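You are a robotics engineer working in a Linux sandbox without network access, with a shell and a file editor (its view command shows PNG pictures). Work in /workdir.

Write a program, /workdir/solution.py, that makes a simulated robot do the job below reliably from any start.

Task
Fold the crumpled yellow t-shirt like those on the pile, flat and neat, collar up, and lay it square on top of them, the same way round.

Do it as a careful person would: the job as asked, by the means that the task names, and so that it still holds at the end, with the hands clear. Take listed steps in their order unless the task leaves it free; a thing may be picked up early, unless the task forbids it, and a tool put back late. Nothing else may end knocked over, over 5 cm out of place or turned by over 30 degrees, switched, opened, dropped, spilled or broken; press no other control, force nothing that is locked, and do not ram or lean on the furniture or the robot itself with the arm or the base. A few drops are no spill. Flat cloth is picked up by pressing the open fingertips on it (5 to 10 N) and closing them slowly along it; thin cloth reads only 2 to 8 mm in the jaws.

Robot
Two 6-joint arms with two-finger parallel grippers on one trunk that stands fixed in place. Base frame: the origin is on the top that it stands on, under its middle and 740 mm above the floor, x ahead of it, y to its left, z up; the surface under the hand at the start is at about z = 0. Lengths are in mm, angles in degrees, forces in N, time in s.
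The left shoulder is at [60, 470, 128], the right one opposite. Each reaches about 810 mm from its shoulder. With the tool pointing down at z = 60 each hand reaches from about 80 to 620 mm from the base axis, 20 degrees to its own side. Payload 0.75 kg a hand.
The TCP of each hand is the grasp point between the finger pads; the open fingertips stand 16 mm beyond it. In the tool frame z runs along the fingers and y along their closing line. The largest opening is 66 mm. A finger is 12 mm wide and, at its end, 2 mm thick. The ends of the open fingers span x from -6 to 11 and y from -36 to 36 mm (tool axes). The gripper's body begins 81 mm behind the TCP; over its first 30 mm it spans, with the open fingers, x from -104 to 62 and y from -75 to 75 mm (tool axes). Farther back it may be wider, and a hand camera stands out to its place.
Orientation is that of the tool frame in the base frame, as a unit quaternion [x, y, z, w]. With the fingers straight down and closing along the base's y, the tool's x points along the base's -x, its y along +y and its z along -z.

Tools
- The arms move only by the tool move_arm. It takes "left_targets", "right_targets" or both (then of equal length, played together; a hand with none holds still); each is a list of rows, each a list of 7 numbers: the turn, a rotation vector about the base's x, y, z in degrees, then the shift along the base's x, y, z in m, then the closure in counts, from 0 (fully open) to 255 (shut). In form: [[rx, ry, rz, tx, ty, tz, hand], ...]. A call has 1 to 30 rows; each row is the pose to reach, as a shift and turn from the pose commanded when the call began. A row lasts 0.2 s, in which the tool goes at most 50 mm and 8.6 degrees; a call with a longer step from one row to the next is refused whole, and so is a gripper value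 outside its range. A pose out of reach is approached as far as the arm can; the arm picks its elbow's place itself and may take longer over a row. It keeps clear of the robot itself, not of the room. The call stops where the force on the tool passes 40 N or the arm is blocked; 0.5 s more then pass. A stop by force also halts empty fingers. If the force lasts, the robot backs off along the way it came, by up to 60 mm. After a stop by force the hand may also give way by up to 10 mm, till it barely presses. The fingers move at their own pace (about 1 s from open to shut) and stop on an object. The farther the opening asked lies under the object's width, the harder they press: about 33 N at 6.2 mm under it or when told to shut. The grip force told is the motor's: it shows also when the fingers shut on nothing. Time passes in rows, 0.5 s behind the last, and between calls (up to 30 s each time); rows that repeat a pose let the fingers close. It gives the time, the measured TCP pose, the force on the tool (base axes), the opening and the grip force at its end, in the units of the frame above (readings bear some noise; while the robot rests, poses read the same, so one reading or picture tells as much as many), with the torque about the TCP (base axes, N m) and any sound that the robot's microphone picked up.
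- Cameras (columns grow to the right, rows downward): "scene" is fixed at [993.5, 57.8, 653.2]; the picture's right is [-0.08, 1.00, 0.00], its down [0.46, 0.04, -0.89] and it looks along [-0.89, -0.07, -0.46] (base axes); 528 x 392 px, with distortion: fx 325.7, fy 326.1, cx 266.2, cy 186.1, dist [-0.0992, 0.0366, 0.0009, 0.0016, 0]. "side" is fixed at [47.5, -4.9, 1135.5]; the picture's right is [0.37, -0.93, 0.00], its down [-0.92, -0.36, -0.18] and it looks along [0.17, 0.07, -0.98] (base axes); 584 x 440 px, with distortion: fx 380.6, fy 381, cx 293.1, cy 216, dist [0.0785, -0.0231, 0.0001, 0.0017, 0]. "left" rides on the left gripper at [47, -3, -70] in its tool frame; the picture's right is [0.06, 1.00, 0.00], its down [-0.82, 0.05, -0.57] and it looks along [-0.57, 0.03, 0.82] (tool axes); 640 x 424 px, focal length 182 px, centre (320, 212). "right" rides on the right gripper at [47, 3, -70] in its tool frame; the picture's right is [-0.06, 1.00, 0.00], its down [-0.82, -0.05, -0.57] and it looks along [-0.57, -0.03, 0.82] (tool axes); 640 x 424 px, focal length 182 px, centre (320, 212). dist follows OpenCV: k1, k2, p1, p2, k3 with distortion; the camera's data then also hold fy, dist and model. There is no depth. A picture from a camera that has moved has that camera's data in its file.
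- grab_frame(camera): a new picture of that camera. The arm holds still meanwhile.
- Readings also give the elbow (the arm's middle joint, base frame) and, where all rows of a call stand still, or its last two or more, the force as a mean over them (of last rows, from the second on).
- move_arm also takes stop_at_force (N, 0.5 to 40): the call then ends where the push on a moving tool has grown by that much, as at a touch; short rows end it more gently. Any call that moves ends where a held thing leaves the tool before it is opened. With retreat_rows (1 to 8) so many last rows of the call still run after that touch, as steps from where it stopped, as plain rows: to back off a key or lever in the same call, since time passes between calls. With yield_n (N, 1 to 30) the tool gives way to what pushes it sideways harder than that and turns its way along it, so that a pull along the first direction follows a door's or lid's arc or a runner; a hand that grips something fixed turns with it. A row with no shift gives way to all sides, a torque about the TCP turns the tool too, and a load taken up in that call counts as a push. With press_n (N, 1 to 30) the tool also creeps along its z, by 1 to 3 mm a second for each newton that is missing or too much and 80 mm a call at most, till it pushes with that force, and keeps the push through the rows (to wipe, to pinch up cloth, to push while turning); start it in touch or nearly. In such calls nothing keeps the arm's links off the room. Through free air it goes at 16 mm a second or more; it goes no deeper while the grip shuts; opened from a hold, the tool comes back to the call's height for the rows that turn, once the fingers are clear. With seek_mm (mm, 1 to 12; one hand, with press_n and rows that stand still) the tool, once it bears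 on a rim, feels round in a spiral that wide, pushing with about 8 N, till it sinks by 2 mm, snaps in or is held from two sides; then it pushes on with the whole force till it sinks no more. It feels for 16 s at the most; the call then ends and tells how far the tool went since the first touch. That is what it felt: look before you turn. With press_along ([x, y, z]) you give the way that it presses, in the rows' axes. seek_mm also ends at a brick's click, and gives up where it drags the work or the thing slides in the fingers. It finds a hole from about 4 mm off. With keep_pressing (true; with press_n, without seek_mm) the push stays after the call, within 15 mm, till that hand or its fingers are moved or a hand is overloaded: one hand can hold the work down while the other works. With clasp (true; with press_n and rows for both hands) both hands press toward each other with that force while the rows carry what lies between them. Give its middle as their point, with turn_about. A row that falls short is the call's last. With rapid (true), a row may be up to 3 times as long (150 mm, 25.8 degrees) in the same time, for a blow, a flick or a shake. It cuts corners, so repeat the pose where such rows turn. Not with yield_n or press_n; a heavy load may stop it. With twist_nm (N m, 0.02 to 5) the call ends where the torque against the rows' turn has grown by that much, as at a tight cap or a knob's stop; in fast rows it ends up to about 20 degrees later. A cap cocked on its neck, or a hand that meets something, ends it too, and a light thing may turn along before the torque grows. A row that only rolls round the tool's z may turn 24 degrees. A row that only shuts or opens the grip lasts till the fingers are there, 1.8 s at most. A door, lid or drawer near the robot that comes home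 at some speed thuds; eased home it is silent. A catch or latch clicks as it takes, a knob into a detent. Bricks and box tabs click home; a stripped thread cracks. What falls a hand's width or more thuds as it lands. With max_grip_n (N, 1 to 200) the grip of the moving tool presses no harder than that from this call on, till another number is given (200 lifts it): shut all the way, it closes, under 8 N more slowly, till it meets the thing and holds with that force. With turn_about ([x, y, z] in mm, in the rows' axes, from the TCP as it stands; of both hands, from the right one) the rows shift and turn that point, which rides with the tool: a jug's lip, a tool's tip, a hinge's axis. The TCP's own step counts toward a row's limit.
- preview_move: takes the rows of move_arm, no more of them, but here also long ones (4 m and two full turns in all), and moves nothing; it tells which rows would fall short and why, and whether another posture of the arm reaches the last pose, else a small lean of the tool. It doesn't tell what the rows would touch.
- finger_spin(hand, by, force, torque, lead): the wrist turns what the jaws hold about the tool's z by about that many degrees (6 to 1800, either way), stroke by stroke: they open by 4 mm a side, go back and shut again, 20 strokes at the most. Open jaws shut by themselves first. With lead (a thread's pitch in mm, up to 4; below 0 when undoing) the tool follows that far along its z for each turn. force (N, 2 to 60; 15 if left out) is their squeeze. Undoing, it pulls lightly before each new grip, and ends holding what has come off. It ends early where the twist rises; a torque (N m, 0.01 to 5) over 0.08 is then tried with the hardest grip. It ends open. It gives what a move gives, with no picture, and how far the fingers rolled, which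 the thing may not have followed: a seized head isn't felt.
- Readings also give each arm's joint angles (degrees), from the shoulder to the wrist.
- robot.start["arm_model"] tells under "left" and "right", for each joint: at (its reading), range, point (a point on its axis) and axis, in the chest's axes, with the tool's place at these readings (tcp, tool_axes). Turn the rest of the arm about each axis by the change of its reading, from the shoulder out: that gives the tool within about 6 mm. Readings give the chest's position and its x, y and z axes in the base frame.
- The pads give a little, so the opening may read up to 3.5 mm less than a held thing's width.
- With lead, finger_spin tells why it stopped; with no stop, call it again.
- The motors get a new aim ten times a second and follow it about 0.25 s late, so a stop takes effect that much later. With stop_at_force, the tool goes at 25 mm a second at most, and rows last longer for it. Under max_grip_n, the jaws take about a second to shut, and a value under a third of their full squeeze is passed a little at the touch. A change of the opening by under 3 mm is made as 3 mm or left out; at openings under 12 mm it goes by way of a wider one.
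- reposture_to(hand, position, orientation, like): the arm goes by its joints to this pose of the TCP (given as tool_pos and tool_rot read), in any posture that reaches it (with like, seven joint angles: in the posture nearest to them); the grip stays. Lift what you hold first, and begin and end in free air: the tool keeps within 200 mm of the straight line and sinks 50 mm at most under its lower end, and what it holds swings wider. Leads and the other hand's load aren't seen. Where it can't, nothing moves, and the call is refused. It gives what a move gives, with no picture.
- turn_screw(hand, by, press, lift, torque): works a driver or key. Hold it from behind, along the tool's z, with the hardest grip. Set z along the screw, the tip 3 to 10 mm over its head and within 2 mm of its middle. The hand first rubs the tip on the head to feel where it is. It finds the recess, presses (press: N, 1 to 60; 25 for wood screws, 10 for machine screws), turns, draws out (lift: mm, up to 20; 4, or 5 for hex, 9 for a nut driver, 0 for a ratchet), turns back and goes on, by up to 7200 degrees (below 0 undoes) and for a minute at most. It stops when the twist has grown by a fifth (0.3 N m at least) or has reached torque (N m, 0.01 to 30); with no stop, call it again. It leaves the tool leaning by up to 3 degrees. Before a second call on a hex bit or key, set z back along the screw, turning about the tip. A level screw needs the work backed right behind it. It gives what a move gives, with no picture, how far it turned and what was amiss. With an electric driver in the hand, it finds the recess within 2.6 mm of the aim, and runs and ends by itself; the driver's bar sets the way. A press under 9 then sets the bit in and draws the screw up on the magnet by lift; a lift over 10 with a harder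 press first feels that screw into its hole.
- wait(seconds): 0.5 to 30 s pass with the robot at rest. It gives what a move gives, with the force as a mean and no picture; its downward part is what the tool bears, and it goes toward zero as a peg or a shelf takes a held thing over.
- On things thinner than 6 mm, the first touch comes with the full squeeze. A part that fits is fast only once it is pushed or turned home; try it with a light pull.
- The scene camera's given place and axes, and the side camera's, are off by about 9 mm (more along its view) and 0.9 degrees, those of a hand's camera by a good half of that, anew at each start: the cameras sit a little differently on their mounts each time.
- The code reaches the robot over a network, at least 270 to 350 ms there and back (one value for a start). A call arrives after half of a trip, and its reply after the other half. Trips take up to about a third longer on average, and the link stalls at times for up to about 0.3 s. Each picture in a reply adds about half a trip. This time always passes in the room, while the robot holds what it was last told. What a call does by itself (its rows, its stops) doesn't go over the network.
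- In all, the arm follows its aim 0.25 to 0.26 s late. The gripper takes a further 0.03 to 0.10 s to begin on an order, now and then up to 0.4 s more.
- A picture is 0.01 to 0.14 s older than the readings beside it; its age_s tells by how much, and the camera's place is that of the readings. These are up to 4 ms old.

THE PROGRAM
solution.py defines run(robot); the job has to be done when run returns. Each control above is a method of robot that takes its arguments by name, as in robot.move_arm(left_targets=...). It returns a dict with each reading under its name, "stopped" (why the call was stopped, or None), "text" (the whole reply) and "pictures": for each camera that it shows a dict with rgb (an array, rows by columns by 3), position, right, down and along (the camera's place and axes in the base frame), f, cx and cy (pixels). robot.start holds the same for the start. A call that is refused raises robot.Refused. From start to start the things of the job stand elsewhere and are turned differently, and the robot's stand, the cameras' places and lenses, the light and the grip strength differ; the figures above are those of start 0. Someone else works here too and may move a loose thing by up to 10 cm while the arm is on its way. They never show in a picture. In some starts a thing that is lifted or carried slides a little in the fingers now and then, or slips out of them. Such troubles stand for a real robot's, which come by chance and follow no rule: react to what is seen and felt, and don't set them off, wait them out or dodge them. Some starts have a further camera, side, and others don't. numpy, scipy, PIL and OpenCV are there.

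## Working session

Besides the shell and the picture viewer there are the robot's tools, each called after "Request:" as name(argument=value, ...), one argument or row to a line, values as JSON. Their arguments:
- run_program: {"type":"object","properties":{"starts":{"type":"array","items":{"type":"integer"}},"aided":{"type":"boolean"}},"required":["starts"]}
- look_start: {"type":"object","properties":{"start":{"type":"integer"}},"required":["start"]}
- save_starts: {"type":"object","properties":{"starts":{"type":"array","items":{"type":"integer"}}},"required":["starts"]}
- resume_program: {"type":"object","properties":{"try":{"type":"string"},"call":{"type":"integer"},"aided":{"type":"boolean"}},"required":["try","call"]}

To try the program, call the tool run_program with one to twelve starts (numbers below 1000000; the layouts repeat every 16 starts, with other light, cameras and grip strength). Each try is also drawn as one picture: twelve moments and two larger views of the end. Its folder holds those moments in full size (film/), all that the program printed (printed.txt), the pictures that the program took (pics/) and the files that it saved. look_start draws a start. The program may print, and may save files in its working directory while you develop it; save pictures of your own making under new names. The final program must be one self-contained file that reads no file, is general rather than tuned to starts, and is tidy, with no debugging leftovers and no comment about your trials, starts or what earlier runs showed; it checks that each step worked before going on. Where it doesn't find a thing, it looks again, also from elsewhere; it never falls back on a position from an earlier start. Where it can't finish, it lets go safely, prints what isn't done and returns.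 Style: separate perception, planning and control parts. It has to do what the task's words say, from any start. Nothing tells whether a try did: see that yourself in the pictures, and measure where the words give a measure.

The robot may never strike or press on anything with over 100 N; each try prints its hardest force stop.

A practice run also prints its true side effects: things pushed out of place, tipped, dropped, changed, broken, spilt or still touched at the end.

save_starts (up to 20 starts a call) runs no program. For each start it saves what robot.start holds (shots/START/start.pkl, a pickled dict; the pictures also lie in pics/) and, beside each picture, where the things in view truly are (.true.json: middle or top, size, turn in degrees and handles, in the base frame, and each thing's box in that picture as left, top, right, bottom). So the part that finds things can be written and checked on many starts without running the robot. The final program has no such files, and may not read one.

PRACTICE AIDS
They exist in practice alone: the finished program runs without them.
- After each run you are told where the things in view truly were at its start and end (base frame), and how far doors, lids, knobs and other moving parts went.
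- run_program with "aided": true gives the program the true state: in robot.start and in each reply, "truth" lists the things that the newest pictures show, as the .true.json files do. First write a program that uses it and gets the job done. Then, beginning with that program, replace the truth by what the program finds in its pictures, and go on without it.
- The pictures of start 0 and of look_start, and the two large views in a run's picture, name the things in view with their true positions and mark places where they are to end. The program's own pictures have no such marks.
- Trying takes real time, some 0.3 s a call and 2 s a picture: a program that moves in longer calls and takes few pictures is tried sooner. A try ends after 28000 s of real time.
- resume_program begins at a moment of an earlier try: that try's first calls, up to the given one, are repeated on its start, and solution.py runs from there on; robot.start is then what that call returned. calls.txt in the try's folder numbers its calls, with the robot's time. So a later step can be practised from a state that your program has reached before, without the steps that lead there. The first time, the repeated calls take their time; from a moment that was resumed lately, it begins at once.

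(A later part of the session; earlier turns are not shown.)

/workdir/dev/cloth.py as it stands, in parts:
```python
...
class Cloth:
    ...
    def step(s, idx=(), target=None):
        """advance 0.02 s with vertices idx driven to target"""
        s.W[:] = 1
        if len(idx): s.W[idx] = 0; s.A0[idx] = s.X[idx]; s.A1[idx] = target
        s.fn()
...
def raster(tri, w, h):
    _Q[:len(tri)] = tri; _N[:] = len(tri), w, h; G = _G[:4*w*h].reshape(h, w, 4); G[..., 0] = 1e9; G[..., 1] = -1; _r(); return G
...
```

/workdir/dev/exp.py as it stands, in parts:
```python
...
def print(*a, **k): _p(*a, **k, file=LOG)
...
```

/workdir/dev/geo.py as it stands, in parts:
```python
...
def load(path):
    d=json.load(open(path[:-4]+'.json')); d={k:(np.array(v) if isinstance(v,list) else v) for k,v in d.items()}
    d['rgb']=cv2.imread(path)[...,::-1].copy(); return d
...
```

```bash
cd /workdir; for f in dev/exp.py dev/exp[1-6].py; do echo "== $f: $(grep -E '^def |^#|^    def |"""' $f | sed 's/^ *def //' | cut -c1-90 | tr '\n' '|' | cut -c1-900)"; done; grep -n -i -E "over|valley|face" dev/exp[1-6].py | cut -c1-170 | head -30; sed -n 1,200p dev/cloth.py | cut -c1-200 | tail -62; nproc; which gcc cc
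```

```text
== dev/exp.py: print(*a, **k): _p(*a, **k, file=LOG)|radial(h, p): return np.degrees(np.arctan2(p[1]-SH[h][1], p[0]-SH[h][0]))|pose(h, p, yaw=None, lim=580, least=0):|wp(h, p, w=None, yaw=None, **k): return (p, pose(h, p, yaw, **k), w)|line(h, a, b, n, **k): return [wp(h, np.array(a)*(1-t)+np.array(b)*t, **k) for t in np.lin|contact(r):|near_yaw(h, p, heading):|    """yaw equal to heading mod 180, nearest to the radial direction"""|pinch(g, spec, width=66, thick=3, depth=4, above=110):|park(g, *hs):|mask(im):|pts(m):|look(g, name, *more):|tip(P, q, inset=18):|
== dev/exp1.py: grip_options(hand, point, axis, strict=1.0, period=180, z=0):|choose(spec, **k):|__init__(s, robot):|look(s, name, z=4.0):|pinch(s, spec, width=None, strict=1.0, floor=0, rise=35, above=90):|release(s, hands=HANDS, width=40):|hang_and_lay(s, corner):|drape(s, sep, yc, x0, x1, drop, extra=6):|sep(s): return length(s.hands.state[LEFT][:2]-s.hands.state[RIGHT][:2])|find_hem(s):|unfold(s):|frame(s):|at(s, u, v): return s.o+u*s.eu+v*s.ev|top_v(s, u): return s.uv[abs(s.uv[:, 0]-u) < 4, 1].max()|arc(s, spec, land=8, n=6):|fold(s):|run(robot):|
== dev/exp2.py: __init__(s, robot):|look(s, name, z=4.0):|snap(s, hands):|pinch(s, spec, width=40, strict=1.0, floor=0, rise=30, scoop=False):|release(s, hands=HANDS, width=36):|hang_and_lay(s, corner):|drape(s, span, end, axis, drop, travel, yaws=None, land=14):|        """hang the cloth, then lay it so that the hands end round `end` and it stretches |sep(s): return length(s.hands.place(LEFT)[:2]-s.hands.place(RIGHT)[:2])|unfold(s):|arc(s, spec, land, peak, follow=0, n=8):|flaps(s, side, parts):|fold(s):|run(robot):|
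== dev/exp3.py: __init__(s, robot):|look(s, name, z=4.0):|snap(s, *cams):|pinch(s, spec, width=40, strict=1.0, floor=0, rise=30):|release(s, hands=HANDS, width=36):|hang_and_lay(s, corner):|drape(s, span, fr, drop, travel, yaws=None, land=14):|sep(s): return length(s.hands.place(LEFT)[:2]-s.hands.place(RIGHT)[:2])|unfold(s):|tuck(s, side, u):|fold(s):|run(robot):|
== dev/exp4.py: run(robot):|tell(n): log(n, *[(H.lag(h), H.reply[h+'_wrist_force'], H.width(h)) for h in HANDS])|
== dev/exp5.py: __init__(s, robot):|look(s, name, z=4.0):|snap(s, *cams):|pinch(s, spec, width=40, strict=1.0, floor=0, rise=30, least=0.7, depth=5):|release(s, hands=HANDS, width=36):|hang_and_lay(s, corner):|drape(s, span, fr, drop, travel, yaws=None, land=14):|sep(s): return length(s.hands.place(LEFT)[:2]-s.hands.place(RIGHT)[:2])|rolled_hem(s):|unfold(s):|tuck(s, side, u, v0):|fold(s):|run(robot):|
== dev/exp6.py: run(robot):|
dev/exp2.py:136:        H.move({h: [Goal(at(pf, h, 0, 310)), Goal(at(pf, h, -100, 290)), Goal(at(pf, h, -100, 250))] for h in HANDS}); s.robot.grab_frame(camera='scene');
dev/exp3.py:5:LEANIN = 25*(V % 2); OVER = (2, 12)[V//2 % 2]; TW = (30, 22)[V//4 % 2]
dev/exp3.py:93:        H.move({h: [Goal(at(h, 190, 118)), Goal(at(h, 135, 108)), Goal(at(h, 95, 44), lean=l0[h]+LEANIN*inward/2), Goal(at(h, 36, 38), lean=l0[h]+LEANIN*in
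dev/exp3.py:115:    job = Job(Logged(robot)); log('VARIANT leanin', LEANIN, 'over', OVER, 'tw', TW, 'inset', INSET, 'hw', HW, 'ontable', ONTABLE)
dev/exp4.py:11:    tell('hover'); H.move({h: [Goal((*g[:2], 2), rows=2), Goal(), Goal()] for h, g in G.items()}); tell('z2')
dev/exp5.py:5:STRETCH = (0, 8, 16)[V % 3]; TW = (34, 44)[V//3 % 2]; OVER = (10, 0)[V//6]; LEANIN = 25
dev/exp5.py:108:        H.move({h: [Goal(at(h, 190, 118)), Goal(at(h, 135, 108)), Goal(at(h, 95, 44), lean=l0[h]+LEANIN*inward/2), Goal(at(h, 36, 38), lean=l0[h]+LEANIN*i
dev/exp5.py:132:    job = Job(Logged(robot)); log('VARIANT stretch', STRETCH, 'over', OVER, 'tw', TW, 'inset', INSET, 'hw', HW)
            r@ -= rn*e@
            f = min(1.0, fc*pen/(sqrt(dot(r,r))+1e-12))
            d@ = (pen*e@-f*r@)/s
            X[i0+$] += u0*d@
            X[i1+$] += u1*d@
            X[i2+$] += u2*d@
            X[i3+$] += u3*d@
        for i in range(0, nv*3, 3):
            if W[i] > 0.5:
                fl = th*0.5
                if X[i] > px0 and X[i] < px1 and X[i+1] > py0 and X[i+1] < py1:
                    if O[i+2] > pz-6: fl += pz
                    else:
                        X[i] = O[i]; X[i+1] = O[i+1]
                if X[i] > 638.0 and X[i+2] < 210.0: X[i] = 638.0
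                pen = fl-X[i+2]
                if pen > 0.0:
                    X[i+2] = fl; dx = X[i]-O[i]; dy = X[i+1]-O[i+1]
                    f = min(1.0, ft*pen/(sqrt(dx*dx+dy*dy)+1e-12)); X[i] -= f*dx; X[i+1] -= f*dy
            V[i+$] = X[i+$]-O[i+$]
N[5] = nc
''')
def inside(p): return cv2.pointPolygonTest(OUTLINE.astype(np.float32), (float(p[0]), float(p[1])), True)
class Cloth:
    def __init__(s, h=20, ell=20, mu_c=0.5, mu_t=0.5, comp=0.05, th=3.0):
        pts = []
        for a, b in zip(OUTLINE, np.roll(OUTLINE, -1, 0)):
            n = max(1, round(np.linalg.norm(b-a)/h)); pts += [a+(b-a)*i/n for i in range(n)]
        nbd = len(pts)
        for r, u in enumerate(np.arange(-20, 21)*h*0.866):
            pts += [p for p in ((u, v+(r % 2)*h/2) for v in np.arange(0, 440, h)) if inside(p) > 0.55*h]
        uv = np.array(pts, float)
        for _ in range(4):
            T = np.array([t for t in Delaunay(uv).simplices if inside(uv[t].mean(0)) > 1])
            acc = 0*uv; cnt = np.zeros(len(uv))
            for k in range(3): np.add.at(acc, T[:, k], uv[T[:, k-1]]+uv[T[:, k-2]]); np.add.at(cnt, T[:, k], 2)
            uv[nbd:] = (acc/cnt[:, None])[nbd:]
        ed = {}
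        for t in T:
            for k in range(3): ed.setdefault(tuple(sorted((t[k], t[k-1]))), []).append(t[k-2])
        E = np.array(list(ed)); B = []; BW = []
        cr = lambda a, b: abs(a[0]*b[1]-a[1]*b[0]); cot = lambda a, b: a@b/cr(a, b)
        area = sum(cr(uv[t[1]]-uv[t[0]], uv[t[2]]-uv[t[0]]) for t in T)/2
        for (a, b), o in ed.items():
            if len(o) < 2: continue
            e0, e1, e2, e3, e4 = uv[b]-uv[a], uv[o[0]]-uv[a], uv[o[1]]-uv[a], uv[o[0]]-uv[b], uv[o[1]]-uv[b]
            c1, c2, c3, c4 = cot(e0, e1), cot(e0, e2), cot(-e0, e3), cot(-e0, e4)
            B.append((a, b, *o)); BW.append(np.array([c3+c4, c1+c2, -c1-c3, -c2-c4])*np.sqrt(1/((cr(e0, e1)+cr(e0, e2))/2)/(area/len(uv))))
        s.uv, s.T, s.E, s.area = uv, T, E, area; n = len(uv); I = lambda a: np.ascontiguousarray(a, np.int64)
        s.X = np.c_[uv, np.full(n, 2.)].copy(); s.V = 0*s.X; s.W = np.ones((n, 3)); s.A0 = 0*s.X; s.A1 = 0*s.X
        s.P = np.array([0.00083333, th, 11, mu_c, mu_t, 3, comp, 9810*ell**3, 3., 0, 20, 250, -346, -156, 62], float)
        s.N = I([n, len(E), len(T), len(B), 3, 0, 0])
        s.fn = compile_src(STEP, dict(FL=0*s.X, X=s.X, V=s.V, W=s.W, O=0*s.X, A0=s.A0, A1=s.A1, P=s.P, N=s.N, T=I(T*3), ED=I(E*3), E4=I(np.c_[E*3, E]), EM=np.zeros(4*len(E)),
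            L0=np.linalg.norm(uv[E[:, 0]]-uv[E[:, 1]], axis=1), B=I(np.array(B)*3), BW=np.array(BW), CI=I(np.zeros(80000)), CW=np.zeros(80000), CN=np.zeros(80000)))
        near = lambda p: int(np.argmin(np.linalg.norm(uv-p, axis=1)))
        s.keys = [near(p) for p in (OUTLINE[-1], OUTLINE[0], OUTLINE[-4], OUTLINE[3], OUTLINE[6])]
    def step(s, idx=(), target=None):
        """advance 0.02 s with vertices idx driven to target"""
        s.W[:] = 1
        if len(idx): s.W[idx] = 0; s.A0[idx] = s.X[idx]; s.A1[idx] = target
        s.fn()
RASTER = '''
2which: no gcc in (/usr/local/sbin:/usr/local/bin:/usr/sbin:/usr/bin:/sbin:/bin)
which: no cc in (/usr/local/sbin:/usr/local/bin:/usr/sbin:/usr/bin:/sbin:/bin)
```

```bash
cd /workdir; cat dev/seq2.py; python3 - <<'E'
import json,glob
for f in ['shots/0/pics/000_side.true.json']:
    d=json.load(open(f)); print({k:v for k,v in d.items() if k!='things'})
    for t in d['things']: print(t)
E
```

```text
import sys, glob, cv2, numpy as np
# seq2.py out run W pattern starts... : annotated top views whose names match, one row per start
import re
out, run, W, pat = sys.argv[1:5]; W=int(W); rows=[]; cols=1600//W
for s in sys.argv[5:]:
    ims=[]
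    for f in sorted(glob.glob(f'/workdir/runs/{run}_start{s}/v*.png')):
        if not re.search(pat, f.split('/')[-1]): continue
        im=cv2.imread(f)[10:340,50:520]; im=cv2.resize(im,(W,W*33//47),interpolation=cv2.INTER_AREA); cv2.putText(im,s+' '+f.split('/')[-1][1:-4],(2,im.shape[0]-4),0,.4,(255,255,255),1); ims.append(im)
    rows+=ims if '-c' in out else ims+[0*ims[0]]*(-len(ims)%cols)
rows+=[0*rows[0]]*(-len(rows)%cols)
cv2.imwrite(out,np.vstack([np.hstack(rows[i:i+cols]) for i in range(0,len(rows),cols)]))
{'time_s': 0.0}
{'name': 'yellow t-shirt', 'centre': [162.0, 74.0, 22.0], 'corners': [[272.0, 89.0, 11.0], [124.0, 197.0, 5.0], [50.0, 72.0, 15.0], [152.0, -21.0, 17.0]], 'top_z': 65.0, 'own_corners': [[109.0, 58.0, 3.0], [167.0, 79.0, 2.0], [186.0, 8.0, 1.0], [135.0, 194.0, 2.0]], 'lies_open': 0.22, 'neck': [213.0, 102.0, 2.0], 'box': [244, 202, 316, 273]}
{'name': 'flat washing basket', 'centre': [485.0, -390.0, 38.0], 'size': [210.0, 280.0, 75.0], 'yaw': 0.0, 'tilt': 0, 'foot_top_z': [0.0, 75.0], 'box': [414, 141, 539, 243]}
{'name': 'folded red t-shirt', 'centre': [135.0, -251.0, 52.0], 'size': [189.0, 229.0, 21.0], 'yaw': -90.0, 'tilt': 0, 'foot_top_z': [42.0, 62.0], 'box': [349, 244, 431, 336]}
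{'name': 'mug', 'centre': [565.0, 590.0, 48.0], 'size': [116.0, 78.0, 95.0], 'yaw': 110.0, 'tilt': 0, 'foot_top_z': [0.0, 95.0], 'handles': [[547.0, 640.0, 56.0]], 'box': [162, 36, 202, 76]}
{'name': 'folded white t-shirt', 'centre': [143.0, -245.0, 31.0], 'size': [189.0, 229.0, 21.0], 'yaw': -89.0, 'tilt': 0, 'foot_top_z': [18.0, 43.0], 'box': [347, 244, 414, 318]}
{'name': 'orange', 'centre': [575.0, -170.0, 35.0], 'size': [76.0, 76.0, 70.0], 'yaw': -90.0, 'tilt': 1, 'foot_top_z': [0.0, 70.0], 'box': [397, 128, 424, 153]}
{'name': 'folded teal t-shirt', 'centre': [135.0, -253.0, 10.0], 'size': [189.0, 229.0, 21.0], 'yaw': -91.0, 'tilt': 0, 'foot_top_z': [-2.0, 22.0], 'box': [346, 303, 400, 336]}
```

```bash
cd /workdir; sed -n '/def arc/,$p' dev/exp2.py | cut -c1-260; ls runs/007_start*/ | head -40 | tr '\n' ' '; for b in 005 006 007 008; do echo $b $(ls -d runs/${b}_* | sed 's/.*start//' | tr '\n' ' '); ls -la --time-style=+%H:%M $(ls -d runs/${b}_* | head -1)/film.png; done
```

```text
    def arc(s, spec, land, peak, follow=0, n=8):
        H = s.hands; paths = {}
        for h, q in spec.items():
            p = H.place(h)[:2]; l0 = H.wanted[h][LEAN]; d = unit(heading(q-p)); z0 = H.place(h)[2]
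            paths[h] = [Goal((*(p+(q-p)*(1-np.cos(a))/2), z0+(land-z0)*a/np.pi+(peak[h]-(z0+land)/2)*np.sin(a)), lean=l0-follow*d*a/np.pi) for a in np.linspace(0, np.pi, n+1)[1:]]
        H.move(paths); log('  arc end', *[(H.place(h), H.lag(h), H.state[h][LEAN]) for h in spec]); s.snap(spec); s.release(list(spec))
    def flaps(s, side, parts):
        fr = s.frame; uv = fr.local(s.P); inward = fr.axis-90*side; w = 30; spec = {}; ends = {}; peak = {}; land = 30 if HIGH else 8
        for h, part in parts.items():
            if part == 'sleeve':
                near = uv[(uv[:, 1] > 250)]; tip = near[np.argmax(side*near[:, 0]+0.15*near[:, 1])]; c = corner_at(s.mask, fr.at(*tip))
                spec[h] = (c.inset(14), inward if ACROSS else fr.axis); ug, v = 228, 316
            else:
                near = uv[uv[:, 1] < 120]; tip = near[np.argmax(side*near[:, 0]-near[:, 1])]; v0 = extent(uv, 1, tip[0]-side*25)[0]; u0 = side*extent(uv, 0, v0+25)[int(side > 0)]
                spec[h] = (fr.at(side*(u0-(10 if ACROSS else 8)), v0+(8 if ACROSS else 12)), inward if ACROSS else fr.axis); ug, v = 147, 8 if ACROSS else 16
            r = ug-(w/2 if ACROSS else 8)-F-7-(0 if ACROSS or HIGH else 10)
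            ends[h] = fr.at(side*(F-np.sqrt(max(r*r-(land-8)**2, 100))), v); peak[h] = max(0.72*(ug-F), land+8)
        log('ACT flaps', side, parts)
        s.pinch(spec, width=w, strict=3, rise=8); s.arc(ends, land, peak, 50 if FOLLOW else 0); s.snap(parts)
    def fold(s):
        H = s.hands; s.frame = fr = squared(s.frame, s.mask, (50, 200)); uv = fr.local(s.P)
        log('FLAT', fr.origin, round(fr.axis), 'W', extent(uv, 0, 100), 'L', uv[:, 1].max().round(), 'u', uv[:, 0].min().round(), uv[:, 0].max().round(), 'print', collar_heading(s.view, s.mask))
        sr, sl = fr.side(RIGHT), fr.side(LEFT)
        if TWO: s.flaps(sr, {LEFT: 'sleeve', RIGHT: 'hem'})
        else: s.flaps(sr, {RIGHT: 'hem'}); H.park([RIGHT]); s.look('rhem'); s.flaps(sr, {RIGHT: 'sleeve'})
        H.park(); s.look('right')
        s.flaps(sl, {LEFT: 'sleeve'}); H.park([LEFT]); s.look('lsleeve'); s.flaps(sl, {LEFT: 'hem'}); H.park([LEFT]); s.look('strip', 8); s.robot.grab_frame(camera='scene')
        s.frame = fr = squared(fr, s.mask, (40, 370)); uv = fr.local(s.P)
        log('STRIP', fr.origin, round(fr.axis), [extent(uv, 0, v) for v in (25, 100, 200, 300, 370)], uv[:, 1].max().round())
        edge = lambda h, v: fr.side(h)*extent(uv, 0, v)[int(fr.side(h) > 0)]
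        top = {h: extent(uv, 1, fr.side(h)*(edge(h, 360)-16))[1] for h in HANDS}; log('ACT half', HALF, top)
        if HALF == 'hem':
            s.pinch({h: (fr.at(fr.side(h)*(edge(h, 25)-16), 14), fr.axis) for h in HANDS}, width=40, strict=1, floor=1, rise=10)
            s.arc({h: fr.at(fr.side(h)*(edge(h, 25)-16), 400-34) for h in HANDS}, 26, {h: 120 for h in HANDS}, 40 if FOLLOW else 0, 10)
        else:
            s.pinch({h: (fr.at(fr.side(h)*(edge(h, 360)-16), top[h]-18), fr.axis) for h in HANDS}, width=40, strict=1, floor=1, rise=10)
            s.arc({h: fr.at(fr.side(h)*(edge(h, 360)-16), 42) for h in HANDS}, 26, {h: 150 if HALF == 'high' else 70 for h in HANDS}, 40 if FOLLOW else 0, 10)
        s.snap(HANDS); H.park(); s.look('half', 12); s.robot.grab_frame(camera='scene')
        pile = find_pile(TopView(s.camera, s.rgb, 60.)); log('PILE', pile.frame.origin, pile.frame.axis, pile.size)
        box = Rectangle(s.mask, fr.axis if HALF == 'hem' else fr.axis-180); fr = box.frame; uv = fr.local(s.P); log('PACKET', fr.origin, round(fr.axis), box.size, round(box.fill, 2))
        edge = lambda h, v: fr.side(h)*extent(uv, 0, v)[int(fr.side(h) > 0)]
        us = {h: edge(h, box.size[1]/2-50) for h in HANDS}; vs = {h: extent(uv, 1, fr.side(h)*(us[h]-18))[1] for h in HANDS}; log('ACT carry', us, vs)
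        s.pinch({h: (fr.at(fr.side(h)*(us[h]-12), vs[h]-22), fr.axis-90*fr.side(h)) for h in HANDS}, width=44, strict=1.5, floor=0, rise=20, scoop=SCOOP); s.snap(HANDS)
        span = s.sep(); turn = wrap(pile.frame.axis-fr.axis, 180); yaws = {h: H.wanted[h][YAW]+turn for h in HANDS}; pf = pile.frame
        at = lambda f, h, v, z: (*f.at(f.side(h)*span/2, v), z); vg = np.mean(list(vs.values()))-22
        mid = Frame((270, -120), pf.axis)
        H.move({h: [Goal(at(fr, h, vg-45, 120)), Goal(at(fr, h, vg-150, 215)), Goal(at(fr, h, vg-150, 300)), Goal(at(mid, h, 0, 310), yaws[h])] for h in HANDS}); s.robot.grab_frame(camera='scene')
        H.move({h: [Goal(at(pf, h, 0, 310)), Goal(at(pf, h, -100, 290)), Goal(at(pf, h, -100, 250))] for h in HANDS}); s.robot.grab_frame(camera='scene'); log('  over pile', *[(H.lag(h), H.state[h][LEAN]) for h in HANDS])
        H.move({h: [Goal(at(pf, h, -50, 220)), Goal(at(pf, h, 30, 145)), Goal(at(pf, h, vg-5, 78))] for h in HANDS}); log('  laid', *[(H.place(h), H.lag(h), H.state[h][LEAN]) for h in HANDS]); s.snap(HANDS)
        s.release(); H.park(); s.look('pile', 75); s.robot.grab_frame(camera='scene')
        box = Rectangle(s.mask, pf.axis); log('RESULT', pf.local(box.frame.origin), round(box.frame.axis-pf.axis), box.size, round(box.fill, 2))
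def run(robot):
    job = Job(Logged(robot)); log('VARIANT across', ACROSS, 'high', HIGH, 'half', HALF, 'follow', FOLLOW, 'two', TWO, 'scoop', SCOOP)
    try:
        job.hands.park()
        if os.environ.get('FLAT'): job.frame = Frame((505, 0), 155); job.look('flat'); job.fold()
        elif job.unfold(): job.fold()
    except Setback as e: log('END', e); job.look('end')
runs/007_start0/: calls.txt film film.png log.txt pics printed.txt solution.py v002_heap.png v008_line.png v015_line.png v021_draped.png v028_apex.png v032_setback.png v038_line.png v043_setback.png  runs/007_start1/: calls.txt film film.png log.txt pics printed.txt solution.py v002_heap.png v009_line.png v016_draped.png v024_apex.png v032_apex.png v041_line.png  runs/007_start10/: calls.txt film film.png log.txt pics printed.txt solution.py 005 12 14 3 7
-rw-r--r-- 1 agent agent 1186300 00:00 runs/005_start12/film.png
006 0 1 10 11 2 3 4 5 6 7 8 9
-rw-r--r-- 1 agent agent 1187815 00:00 runs/006_start0/film.png
007 0 1 10 11 2 3 4 5 6 7 8 9
-rw-r--r-- 1 agent agent 1310414 00:00 runs/007_start0/film.png
008 0 1 10 11 2 3 4 5 6 7 8 9
-rw-r--r-- 1 agent agent 1287257 00:00 runs/008_start0/film.png
```

```bash
cd /workdir; rm -f view/*.png; for s in 0 1 2 3 4 5 6 7 8 9 10 11; do echo "$s: $(grep -E 'VARIANT|END' runs/008_start$s/log.txt | tr '\n' ' ') $(ls runs/008_start$s | grep -c '^v')"; done; python3 dev/seq2.py view/a.png 008 228 'flat|rhem|right|lsleeve|strip|half|pile' $(for s in 0 1 2 3 4 5 6 7 8 9 10 11; do ls runs/008_start$s | grep -q strip && echo $s; done)
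```

```text
0: VARIANT across False high False half high follow True two True scoop False  15
1: VARIANT across True high False half high follow False two True scoop True  11
2: VARIANT across False high True half high follow False two False scoop True  9
3: VARIANT across True high True half high follow True two True scoop False END the left hand fell short  8
4: VARIANT across False high False half low follow False two True scoop True  9
5: VARIANT across True high False half low follow True two False scoop False  10
6: VARIANT across False high True half low follow True two True scoop False  10
7: VARIANT across True high True half low follow False two True scoop True  10
8: VARIANT across False high False half hem follow True two False scoop False END the left hand fell short  6
9: VARIANT across True high False half hem follow True two True scoop True END the left hand fell short  6
10: VARIANT across False high True half hem follow False two True scoop True  10
11: VARIANT across True high True half hem follow False two False scoop False END empty  7
```

View /workdir/view/a.png

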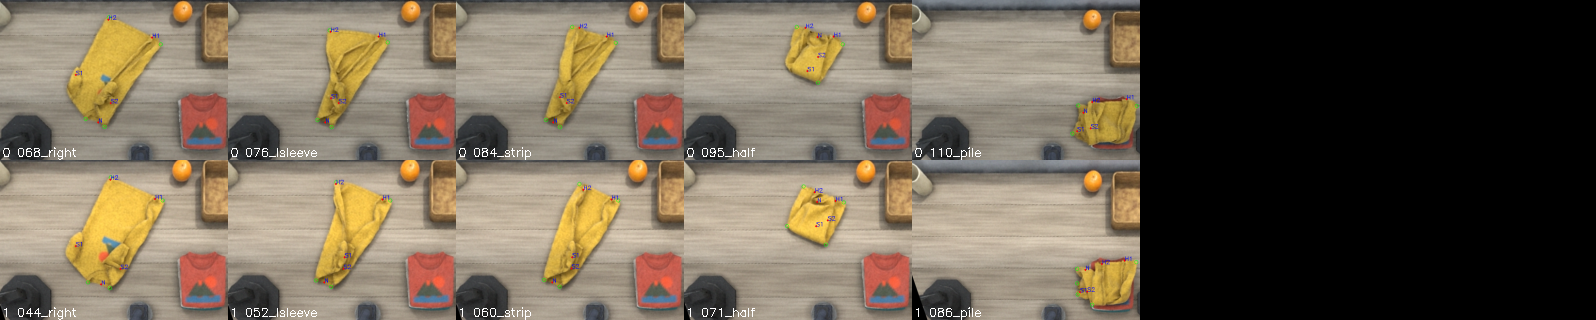

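```bash
cd /workdir; for s in 0 1 2 3 4 5 6 7 8 9 10 11; do echo "$s: $(ls runs/008_start$s | grep '^v' | sed 's/.*_//; s/.png//' | tr '\n' ' ') | $(tail -1 runs/008_start$s/log.txt | cut -c1-80)"; done; python3 dev/seq2.py view/a-c.png 008 400 'rhem|right|lsleeve|strip' 0 1 2 4 5 6 7 10
```

```text
0: heap line draped apex apex line line draped apex hem right lsleeve strip half pile  | RESULT [33.  9.] -19 [237. 220.] 0.78
1: heap line line draped apex hem right lsleeve strip half pile  | RESULT [37. 10.] -14 [235. 207.] 0.76
2: heap line draped apex apex line draped apex apex  | LOOK apex area 671
3: heap line draped apex setback setback setback end  | LOOK end area 1082
4: heap line draped apex apex line draped apex apex  | LOOK apex area 637
5: heap line line draped apex apex line draped apex apex  | LOOK apex area 450
6: heap line draped apex apex setback setback setback setback setback  | LOOK setback area 1006
7: heap line draped apex setback setback setback setback setback setback  | LOOK setback area 1112
8: heap line draped apex setback end  | LOOK end area 1083
9: heap line draped setback setback end  | LOOK end area 1098
10: heap line draped apex apex setback setback setback setback setback  | LOOK setback area 1019
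11: heap line draped hem rhem right end  | LOOK end area 968
```

View /workdir/view/a-c.png

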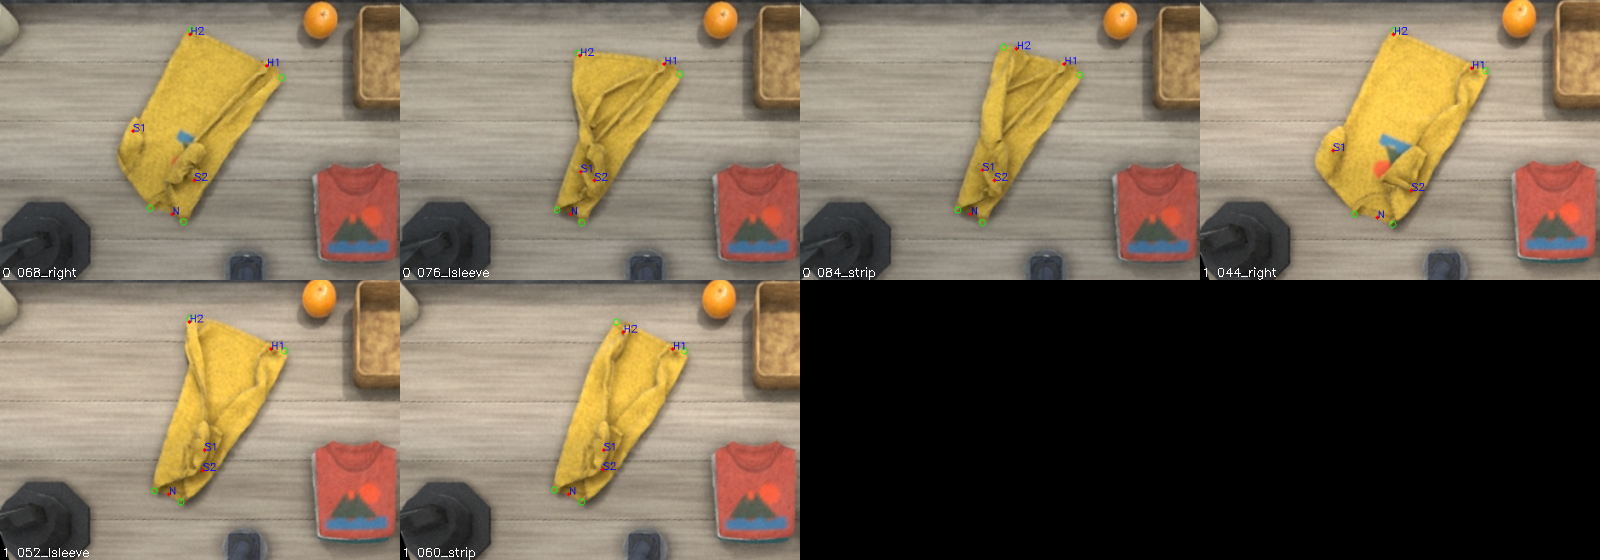

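```bash
cd /workdir; sed -n 1,40p dev/cloth.py | cut -c1-220; grep -n "def raster" -A8 dev/cloth.py | cut -c1-200; grep -n "inset" dev/v13.py dev/v14.py | cut -c1-250; cat dev/v14.py | cut -c1-250; for s in 16 17 18 19 20 21 22 23 24 25 26 27; do echo "$s $(grep -E 'VARIANT|STRIP|RESULT' runs/014_start$s/log.txt | tr '\n' ' ' | cut -c1-230)"; done
```

```text
"""Rough single-sheet cloth model (mm, s) used only to debug logic offline."""
import re, numpy as np, cv2
from scipy.spatial import Delaunay
from jit import compile_src
HALF = [(156,0),(157,243),(195,244),(242,318),(160,368),(50,424)]
OUTLINE = np.array(HALF + [(0,415)] + [(-u,v) for u,v in HALF[::-1]], float)
def vec(src):
    out = []
    for l in src.split('\n'):
        l = re.sub(r'dot\((\w+),(\w+)\)', r'(\1_0*\2_0+\1_1*\2_1+\1_2*\2_2)', l)
        out += [l.replace('@', '_%d' % c).replace('$', str(c)) for c in range(3)] if '@' in l or '$' in l else [l]
    return '\n'.join(out)
DETECT = '''
    nc = 0
    for k in range(0, nt*3, 3):
        i1 = T[k]; i2 = T[k+1]; i3 = T[k+2]
        c@ = (X[i1+$]+X[i2+$]+X[i3+$])/3
        a@ = X[i2+$]-X[i1+$]
        b@ = X[i3+$]-X[i1+$]
        aa = dot(a,a); ab = dot(a,b); bb = dot(b,b); det = aa*bb-ab*ab+1e-9
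        for i0 in range(0, nv*3, 3):
            q_0 = X[i0]-c_0; q_1 = X[i0+1]-c_1; q_2 = X[i0+2]-c_2
            if dot(q,q) > 560.0: continue
            if i0 == i1 or i0 == i2 or i0 == i3: continue
            if FL[i0] > 0.3 and FL[i1]+FL[i2]+FL[i3] > 0.3: continue
            p@ = X[i0+$]-X[i1+$]
            pa = dot(p,a); pb = dot(p,b)
            u = (bb*pa-ab*pb)/det; v = (aa*pb-ab*pa)/det
            if u < -0.15 or v < -0.15 or u+v > 1.15: continue
            u = max(u, 0.0); v = max(v, 0.0); s = max(u+v, 1.0); u = u/s; v = v/s
            d@ = p@-u*a@-v*b@
            l = sqrt(dot(d,d))+1e-9
            if l > gap or nc > 19000: continue
            j = nc*4; CI[j] = i0; CI[j+1] = i1; CI[j+2] = i2; CI[j+3] = i3
            CW[j] = 1.0; CW[j+1] = u+v-1; CW[j+2] = -u; CW[j+3] = -v
            CN[j+$] = d@/l
            nc += 1
    for k in range(0, ne*2, 2):
        i0 = ED[k]; i1 = ED[k+1]; j = k*2
        EM[j+$] = (X[i0+$]+X[i1+$])*0.5
215:def raster(tri, w, h):
216-    _Q[:len(tri)] = tri; _N[:] = len(tri), w, h; G = _G[:4*w*h].reshape(h, w, 4); G[..., 0] = 1e9; G[..., 1] = -1; _r(); return G
217-def texture():
218-    t = np.zeros((440, 520, 3), np.uint8); t[:] = (200, 163, 55); back = t.copy(); f = lambda p: (np.array(p)+(260, 0)).astype(np.int32)
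219-    cv2.circle(t, tuple(map(int, f((36, 318)))), 27, (235, 95, 60), -1)
220-    cv2.fillPoly(t, [f([(-60, 255), (50, 255), (-4, 320), (-20, 320)])], (85, 95, 70))
221-    cv2.fillPoly(t, [f([(-22, 315), (-4, 315), (-4, 330), (-22, 330)])], (235, 95, 60))
222-    cv2.fillPoly(t, [f([(-65, 234), (65, 234), (65, 259), (-65, 259)])], (80, 130, 170))
223-    return t, back
dev/v13.py:29:    sol.CREASE_PINCH = CREASE_PINCH = CREASE_PINCH._replace(inset=36)
import sys; sys.path.insert(0, '/workdir/dev')
from spy import *
limit(130)
sol.STRICT_ATTEMPTS, sol.LENIENT_ATTEMPTS = 0, 1
A, B, C = [(0,0,0),(0,0,1),(0,1,0),(0,1,1),(1,0,0),(1,0,1),(1,1,0),(1,1,1),(0,0,1),(0,1,0),(1,0,0),(1,1,1)][(START-16) % 12]
if A: sol.SECOND_TUCK = FIRST_TUCK[:-2] + SECOND_TUCK[-2:]
sol.ROLL, sol.TAPER = 6.0*B, 7.0*C
log('VARIANT high', A, 'roll', B, 'taper', C)
def pics(*names):
    for n in names: R[0].grab_frame(camera=n)
def stack(job, shirt, frame):
    H = job.hands
    H.pinch(crease_spots(shirt, frame, job.pile), CREASE_PINCH)
    lift, lay, settle, brush = stacking_paths(frame, H.wanted, job.pile)
    tell = lambda n: log(n, *[(H.state[h][:6], H.lag(h)) for h in HANDS])
    H.carry(lift); tell('HUNG'); pics('scene')
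    H.carry(lay, trimmed=True); tell('LOW')
    H.carry(settle, trimmed=True); tell('LAID'); pics('scene')
    H.move(brush, trimmed=True)
    H.park()
sol.Job.stack = stack
def profile(H):
    H.move({LEFT: [Goal((170, -20, 200), -95, (0, -25)), Goal((170, -30, 75))]}, pace=1.8); pics('left')
    H.move({LEFT: [Goal((170, -20, 200))]}, pace=1.8)
def finish(r, job, strict):
    H, pile = job.hands, job.pile
    try:
        pics('scene'); profile(H)
        at = lambda h, u, z: (*pile.frame.at(SIDE[h]*u, 50), pile.top + z)
        H.move({h: [Goal(at(h, 135, 110), -90*SIDE[h], (0, -40 if h == LEFT else 15), 66), Goal(at(h, 135, 14), rows=2)] for h in HANDS}, pace=1.8)
        H.move({h: [Goal(at(h, 90, 14), rows=5), Goal(at(h, 90, 14)), Goal(at(h, 125, 14), rows=2), Goal(at(h, 125, 110))] for h in HANDS}, trimmed=True)
        H.park(); pics('scene', 'side')
    except Setback as e: log('FINISH', e)
after(sol.Job, 'fold_and_stack', finish)
16 VARIANT high 0 roll 0 taper 0 STRIP [103.  -3.] 15 [-77.  81.] [-77.  77.] [-78.  75.] [-77.  75.] [-74.  81.] neck [  4. 436.] [] RESULT [-5.  7.] 2 [191. 224.] 0.88 neck [-10. 113.] rise 24 [] 
17 VARIANT high 0 roll 0 taper 1 
18 VARIANT high 0 roll 1 taper 0 STRIP [102.  24.] 12 [-86.  94.] [-83.  82.] [-77.  77.] [-72.  70.] [-69.  76.] neck [ 12. 437.] ["the strip's sides are not straight"] RESULT [-5. -8.] -2 [188. 225.] 0.86 neck [ 36. 107.] rise 21 [
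19 VARIANT high 0 roll 1 taper 1 STRIP [103.   7.] 18 [-70.  72.] [-70.  70.] [-70.  70.] [-70.  69.] [-72.  73.] neck [ -6. 437.] ['the strip is not as wide as it should be'] RESULT [-18.   4.] -7 [167. 212.] 0.91 neck [  0. 108.] r
20 VARIANT high 1 roll 0 taper 0 STRIP [103.  33.] 10 [-85.  85.] [-80.  80.] [-77.  76.] [-73.  74.] [-71.  73.] neck [ -8. 434.] [] RESULT [-13.   6.] -6 [190. 223.] 0.86 neck [-38. 115.] rise 24 ["the shirt's edges are off the pil
21 VARIANT high 1 roll 0 taper 1 STRIP [100.   8.] 15 [-76.  80.] [-74.  77.] [-77.  71.] [-74.  75.] [-74.  76.] neck [  2. 434.] [] RESULT [-9. -6.] -4 [165. 229.] 0.92 neck [  4. 117.] rise 30 [] 
22 VARIANT high 1 roll 1 taper 0 STRIP [111.   4.] 17 [-73.  76.] [-73.  74.] [-75.  71.] [-69.  73.] [-72.  73.] neck [-12. 436.] ["the strip's sides are not straight"] 
23 VARIANT high 1 roll 1 taper 1 STRIP [103.   4.] 14 [-70.  71.] [-71.  73.] [-71.  69.] [-72.  74.] [-72.  80.] neck [  4. 432.] [] RESULT [-14.  -6.] -1 [172. 221.] 0.85 neck [-14. 112.] rise 29 ["the shirt's edges are off the pil
24 VARIANT high 0 roll 0 taper 1 STRIP [103.   7.] 14 [-71.  75.] [-72.  74.] [-76.  71.] [-76.  82.] [-76.  74.] neck [ -8. 438.] ["the strip's sides are not straight"] RESULT [-6.  9.] -3 [171. 219.] 0.91 neck [  0. 111.] rise 33 [
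25 VARIANT high 0 roll 1 taper 0 STRIP [107.   6.] 18 [-83.  84.] [-81.  81.] [-79.  79.] [-79.  76.] [-76.  81.] neck [ -2. 430.] [] RESULT [-10.   5.] -1 [196. 236.] 0.84 neck [-28. 110.] rise 27 ['the shirt is not square', 'the co
26 VARIANT high 1 roll 0 taper 0 STRIP [106.  12.] 18 [-79.  79.] [-79.  81.] [-78.  76.] [-75.  83.] [-75.  75.] neck [-10. 432.] [] RESULT [-15.   1.] -9 [195. 224.] 0.87 neck [-18. 114.] rise 24 ["the shirt's edges are off the pil
27 VARIANT high 1 roll 1 taper 1 STRIP [99. -2.] 11 [-74.  77.] [-73.  73.] [-72.  71.] [-73.  77.] [-73.  75.] neck [ -4. 431.] [] RESULT [-11.  -6.] -1 [190. 234.] 0.87 neck [  2. 120.] rise 20 [] 
```

```bash
cd /workdir; cat > dev/flare.py <<'E'
import sys; sys.path.insert(0,'/workdir/dev')
import numpy as np, cv2, cloth, time
def strip(c, half=85):
    X=np.zeros((len(c.uv),3)); top=16
    for i,(u,v) in enumerate(c.uv):
        s=np.sign(u); r=(top-(6 if u<0 else 2))/2; a=abs(u)-(half-r)
        if a<=0: p=(u,top)
        elif a<np.pi*r: p=(s*(half-r+r*np.sin(a/r)), top-r+r*np.cos(a/r))
        else: p=(s*(half-r-(a-np.pi*r)), top-2*r)
        X[i]=(v+100,p[0]+100,p[1])
    c.X[:]=X; c.V[:]=0
    for i in range(60): c.step()
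def widths(c, vs):
    out=[]
    E=c.E; P=np.vstack([c.X[E[:,0]]*t+c.X[E[:,1]]*(1-t) for t in (0,.25,.5,.75)]); V=np.concatenate([c.uv[E[:,0],1]*t+c.uv[E[:,1],1]*(1-t) for t in (0,.25,.5,.75)])
    for v in vs:
        y=P[abs(V-v)<9,1]; out.append(f'{y.min()-100:.0f}..{y.max()-100:.0f}')
    return ' '.join(out)
def draw(c):
    ims=[]
    for M,o in (([[0,-1,0],[-1,0,0],[0,0,-1]],(250,c.X[:,0].mean()+150,900)),([[0,-1,0],[0,0,-1],[-1,0,0]],(250,290,900))):
        tri=(c.X@np.array(M).T+o)[c.T]; G=cloth.raster(tri*(0.8,0.8,1),240,240); k=G[...,1].round().astype(int)
        n=np.cross(tri[:,1]-tri[:,0],tri[:,2]-tri[:,0]); n/=np.linalg.norm(n,axis=1)[:,None]
        col=np.where(n[:,2:]<0,[[60,200,230]],[[200,130,60]])*(0.35+0.65*abs(n[:,2:])); im=np.where((k>=0)[...,None],col[k],128).astype(np.uint8); ims.append(im)
    return ims
def go(c,k,loc,a,b,T):
    n=int(T/0.02)
    for i in range(n): c.step(k,loc+a+(np.array(b)-a)*(i+1)/n)
def trial(inset,half=85,ell=20,stretch=0,pitch=0):
    c=cloth.Cloth(ell=ell,h=16); c.P[10:15]=(-900,-800,0,1,0); strip(c,half); w0=widths(c,(10,205,380)); x0=305
    ks=[np.nonzero((abs(c.X[:,0]-x0)<20)&(abs(c.X[:,1]-100-s*(half-inset))<10))[0] for s in (-1,1)]; k=np.concatenate(ks); sg=np.r_[[-1]*len(ks[0]),[1]*len(ks[1])]
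    q=c.X[k].copy(); d=q[:,0]-x0; lay=q[:,2]
    end=np.c_[x0+np.sign(d)*np.minimum(abs(d),1.5+0.35*lay),q[:,1]+sg*stretch/2,26-abs(d)+0.35*lay]
    for i in range(40): c.step(k,q+(end-q)*(i+1)/40)
    P=[np.array(p,float) for p in ((0,0,0),(0,0,230),(0,0,230),(-15,0,175),(-55,0,165),(-210,0,40),(-245,0,10))]
    go(c,k,end,P[0],P[1],1.2); go(c,k,end,P[1],P[2],1.5); w1=widths(c,(10,205,380)); ims=draw(c)[1:]
    for a,b,T in zip(P[2:],P[3:],(0.6,0.4,1.0,0.6)): go(c,k,end,a,b,T)
    for i in range(50): c.step()
    print(f'inset {inset} ell {ell} | strip {w0} | hung {w1} | laid {widths(c,(10,205,380))}',flush=True)
    return np.vstack(ims+draw(c)[:1])
if __name__=='__main__':
    t=time.time(); ims=[trial(i,ell=e) for e in (20,26) for i in (20,40,60)]; cv2.imwrite('/workdir/view/a.png',np.hstack(ims)); print(time.time()-t)
E
rm -f view/*.png; python3 dev/flare.py
```

```text
inset 20 ell 20 | strip -91..82 -91..81 -89..78 | hung -84..84 -91..82 -105..105 | laid -89..103 -92..83 -109..109
inset 40 ell 20 | strip -91..82 -91..81 -89..78 | hung -83..73 -91..81 -99..75 | laid -90..83 -91..84 -107..90
inset 60 ell 20 | strip -91..82 -91..81 -89..78 | hung -72..52 -89..79 -82..72 | laid -77..77 -96..78 -87..79
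inset 20 ell 26 | strip -90..82 -91..80 -89..78 | hung -82..76 -91..81 -101..101 | laid -90..86 -92..84 -108..109
inset 40 ell 26 | strip -90..82 -91..80 -89..78 | hung -81..70 -90..81 -99..84 | laid -90..83 -91..83 -104..99
inset 60 ell 26 | strip -90..82 -91..80 -89..78 | hung -78..66 -89..79 -83..74 | laid -88..85 -93..80 -80..98
98.40278553962708
```

View /workdir/view/a.png

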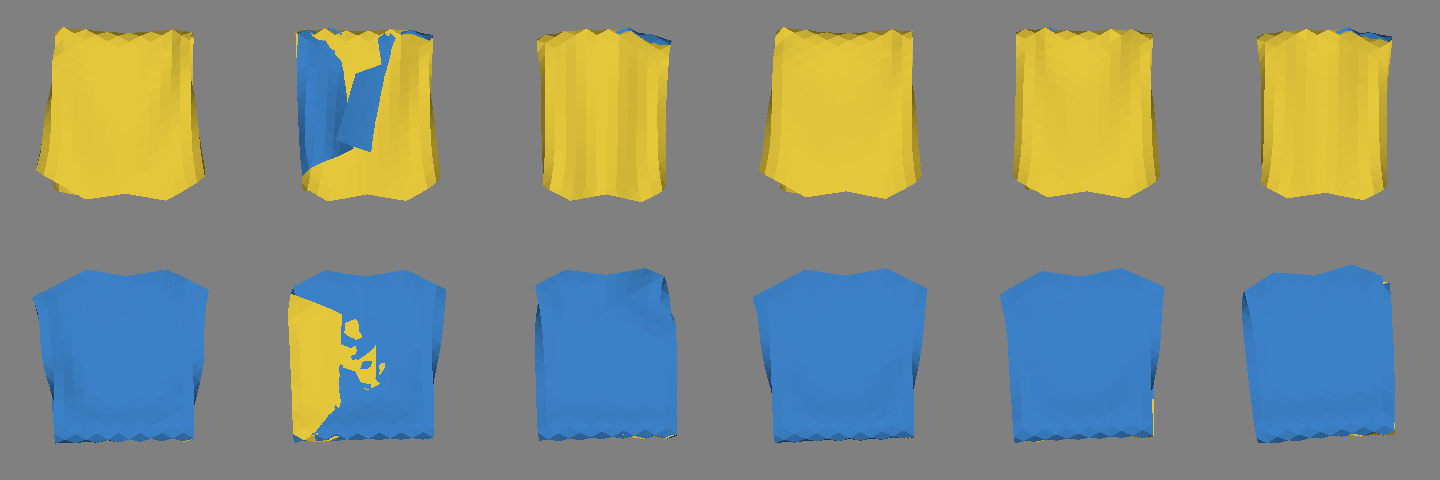

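```bash
cd /workdir; rm -f view/*.png; cat > dev/hc.py <<'E'
import sys, glob, cv2, numpy as np
run=sys.argv[1]; rows=[]
for s in sys.argv[2:]:
    d=f'/workdir/runs/{run}_start{s}/pics'; L=sorted(glob.glob(d+'/*_left.png'))[-3:]; n0=int(L[0].split('/')[-1][:3])
    Rr=[f for f in sorted(glob.glob(d+'/*_right.png')) if int(f.split('/')[-1][:3])>n0][:3]
    ims=[cv2.resize(cv2.imread(f)[60:340,170:470],(266,248),interpolation=cv2.INTER_AREA) for f in L+Rr]
    cv2.putText(ims[0],s,(2,15),0,.6,(0,0,255),2); rows.append(np.hstack(ims))
cv2.imwrite('/workdir/view/a.png',np.vstack(rows))
E
python3 dev/hc.py 015 16 19 22 25 23; cp $(ls runs/015_start16/pics/*_left.png | tail -2 | head -1) view/b.png
```

```text
(no output)
```

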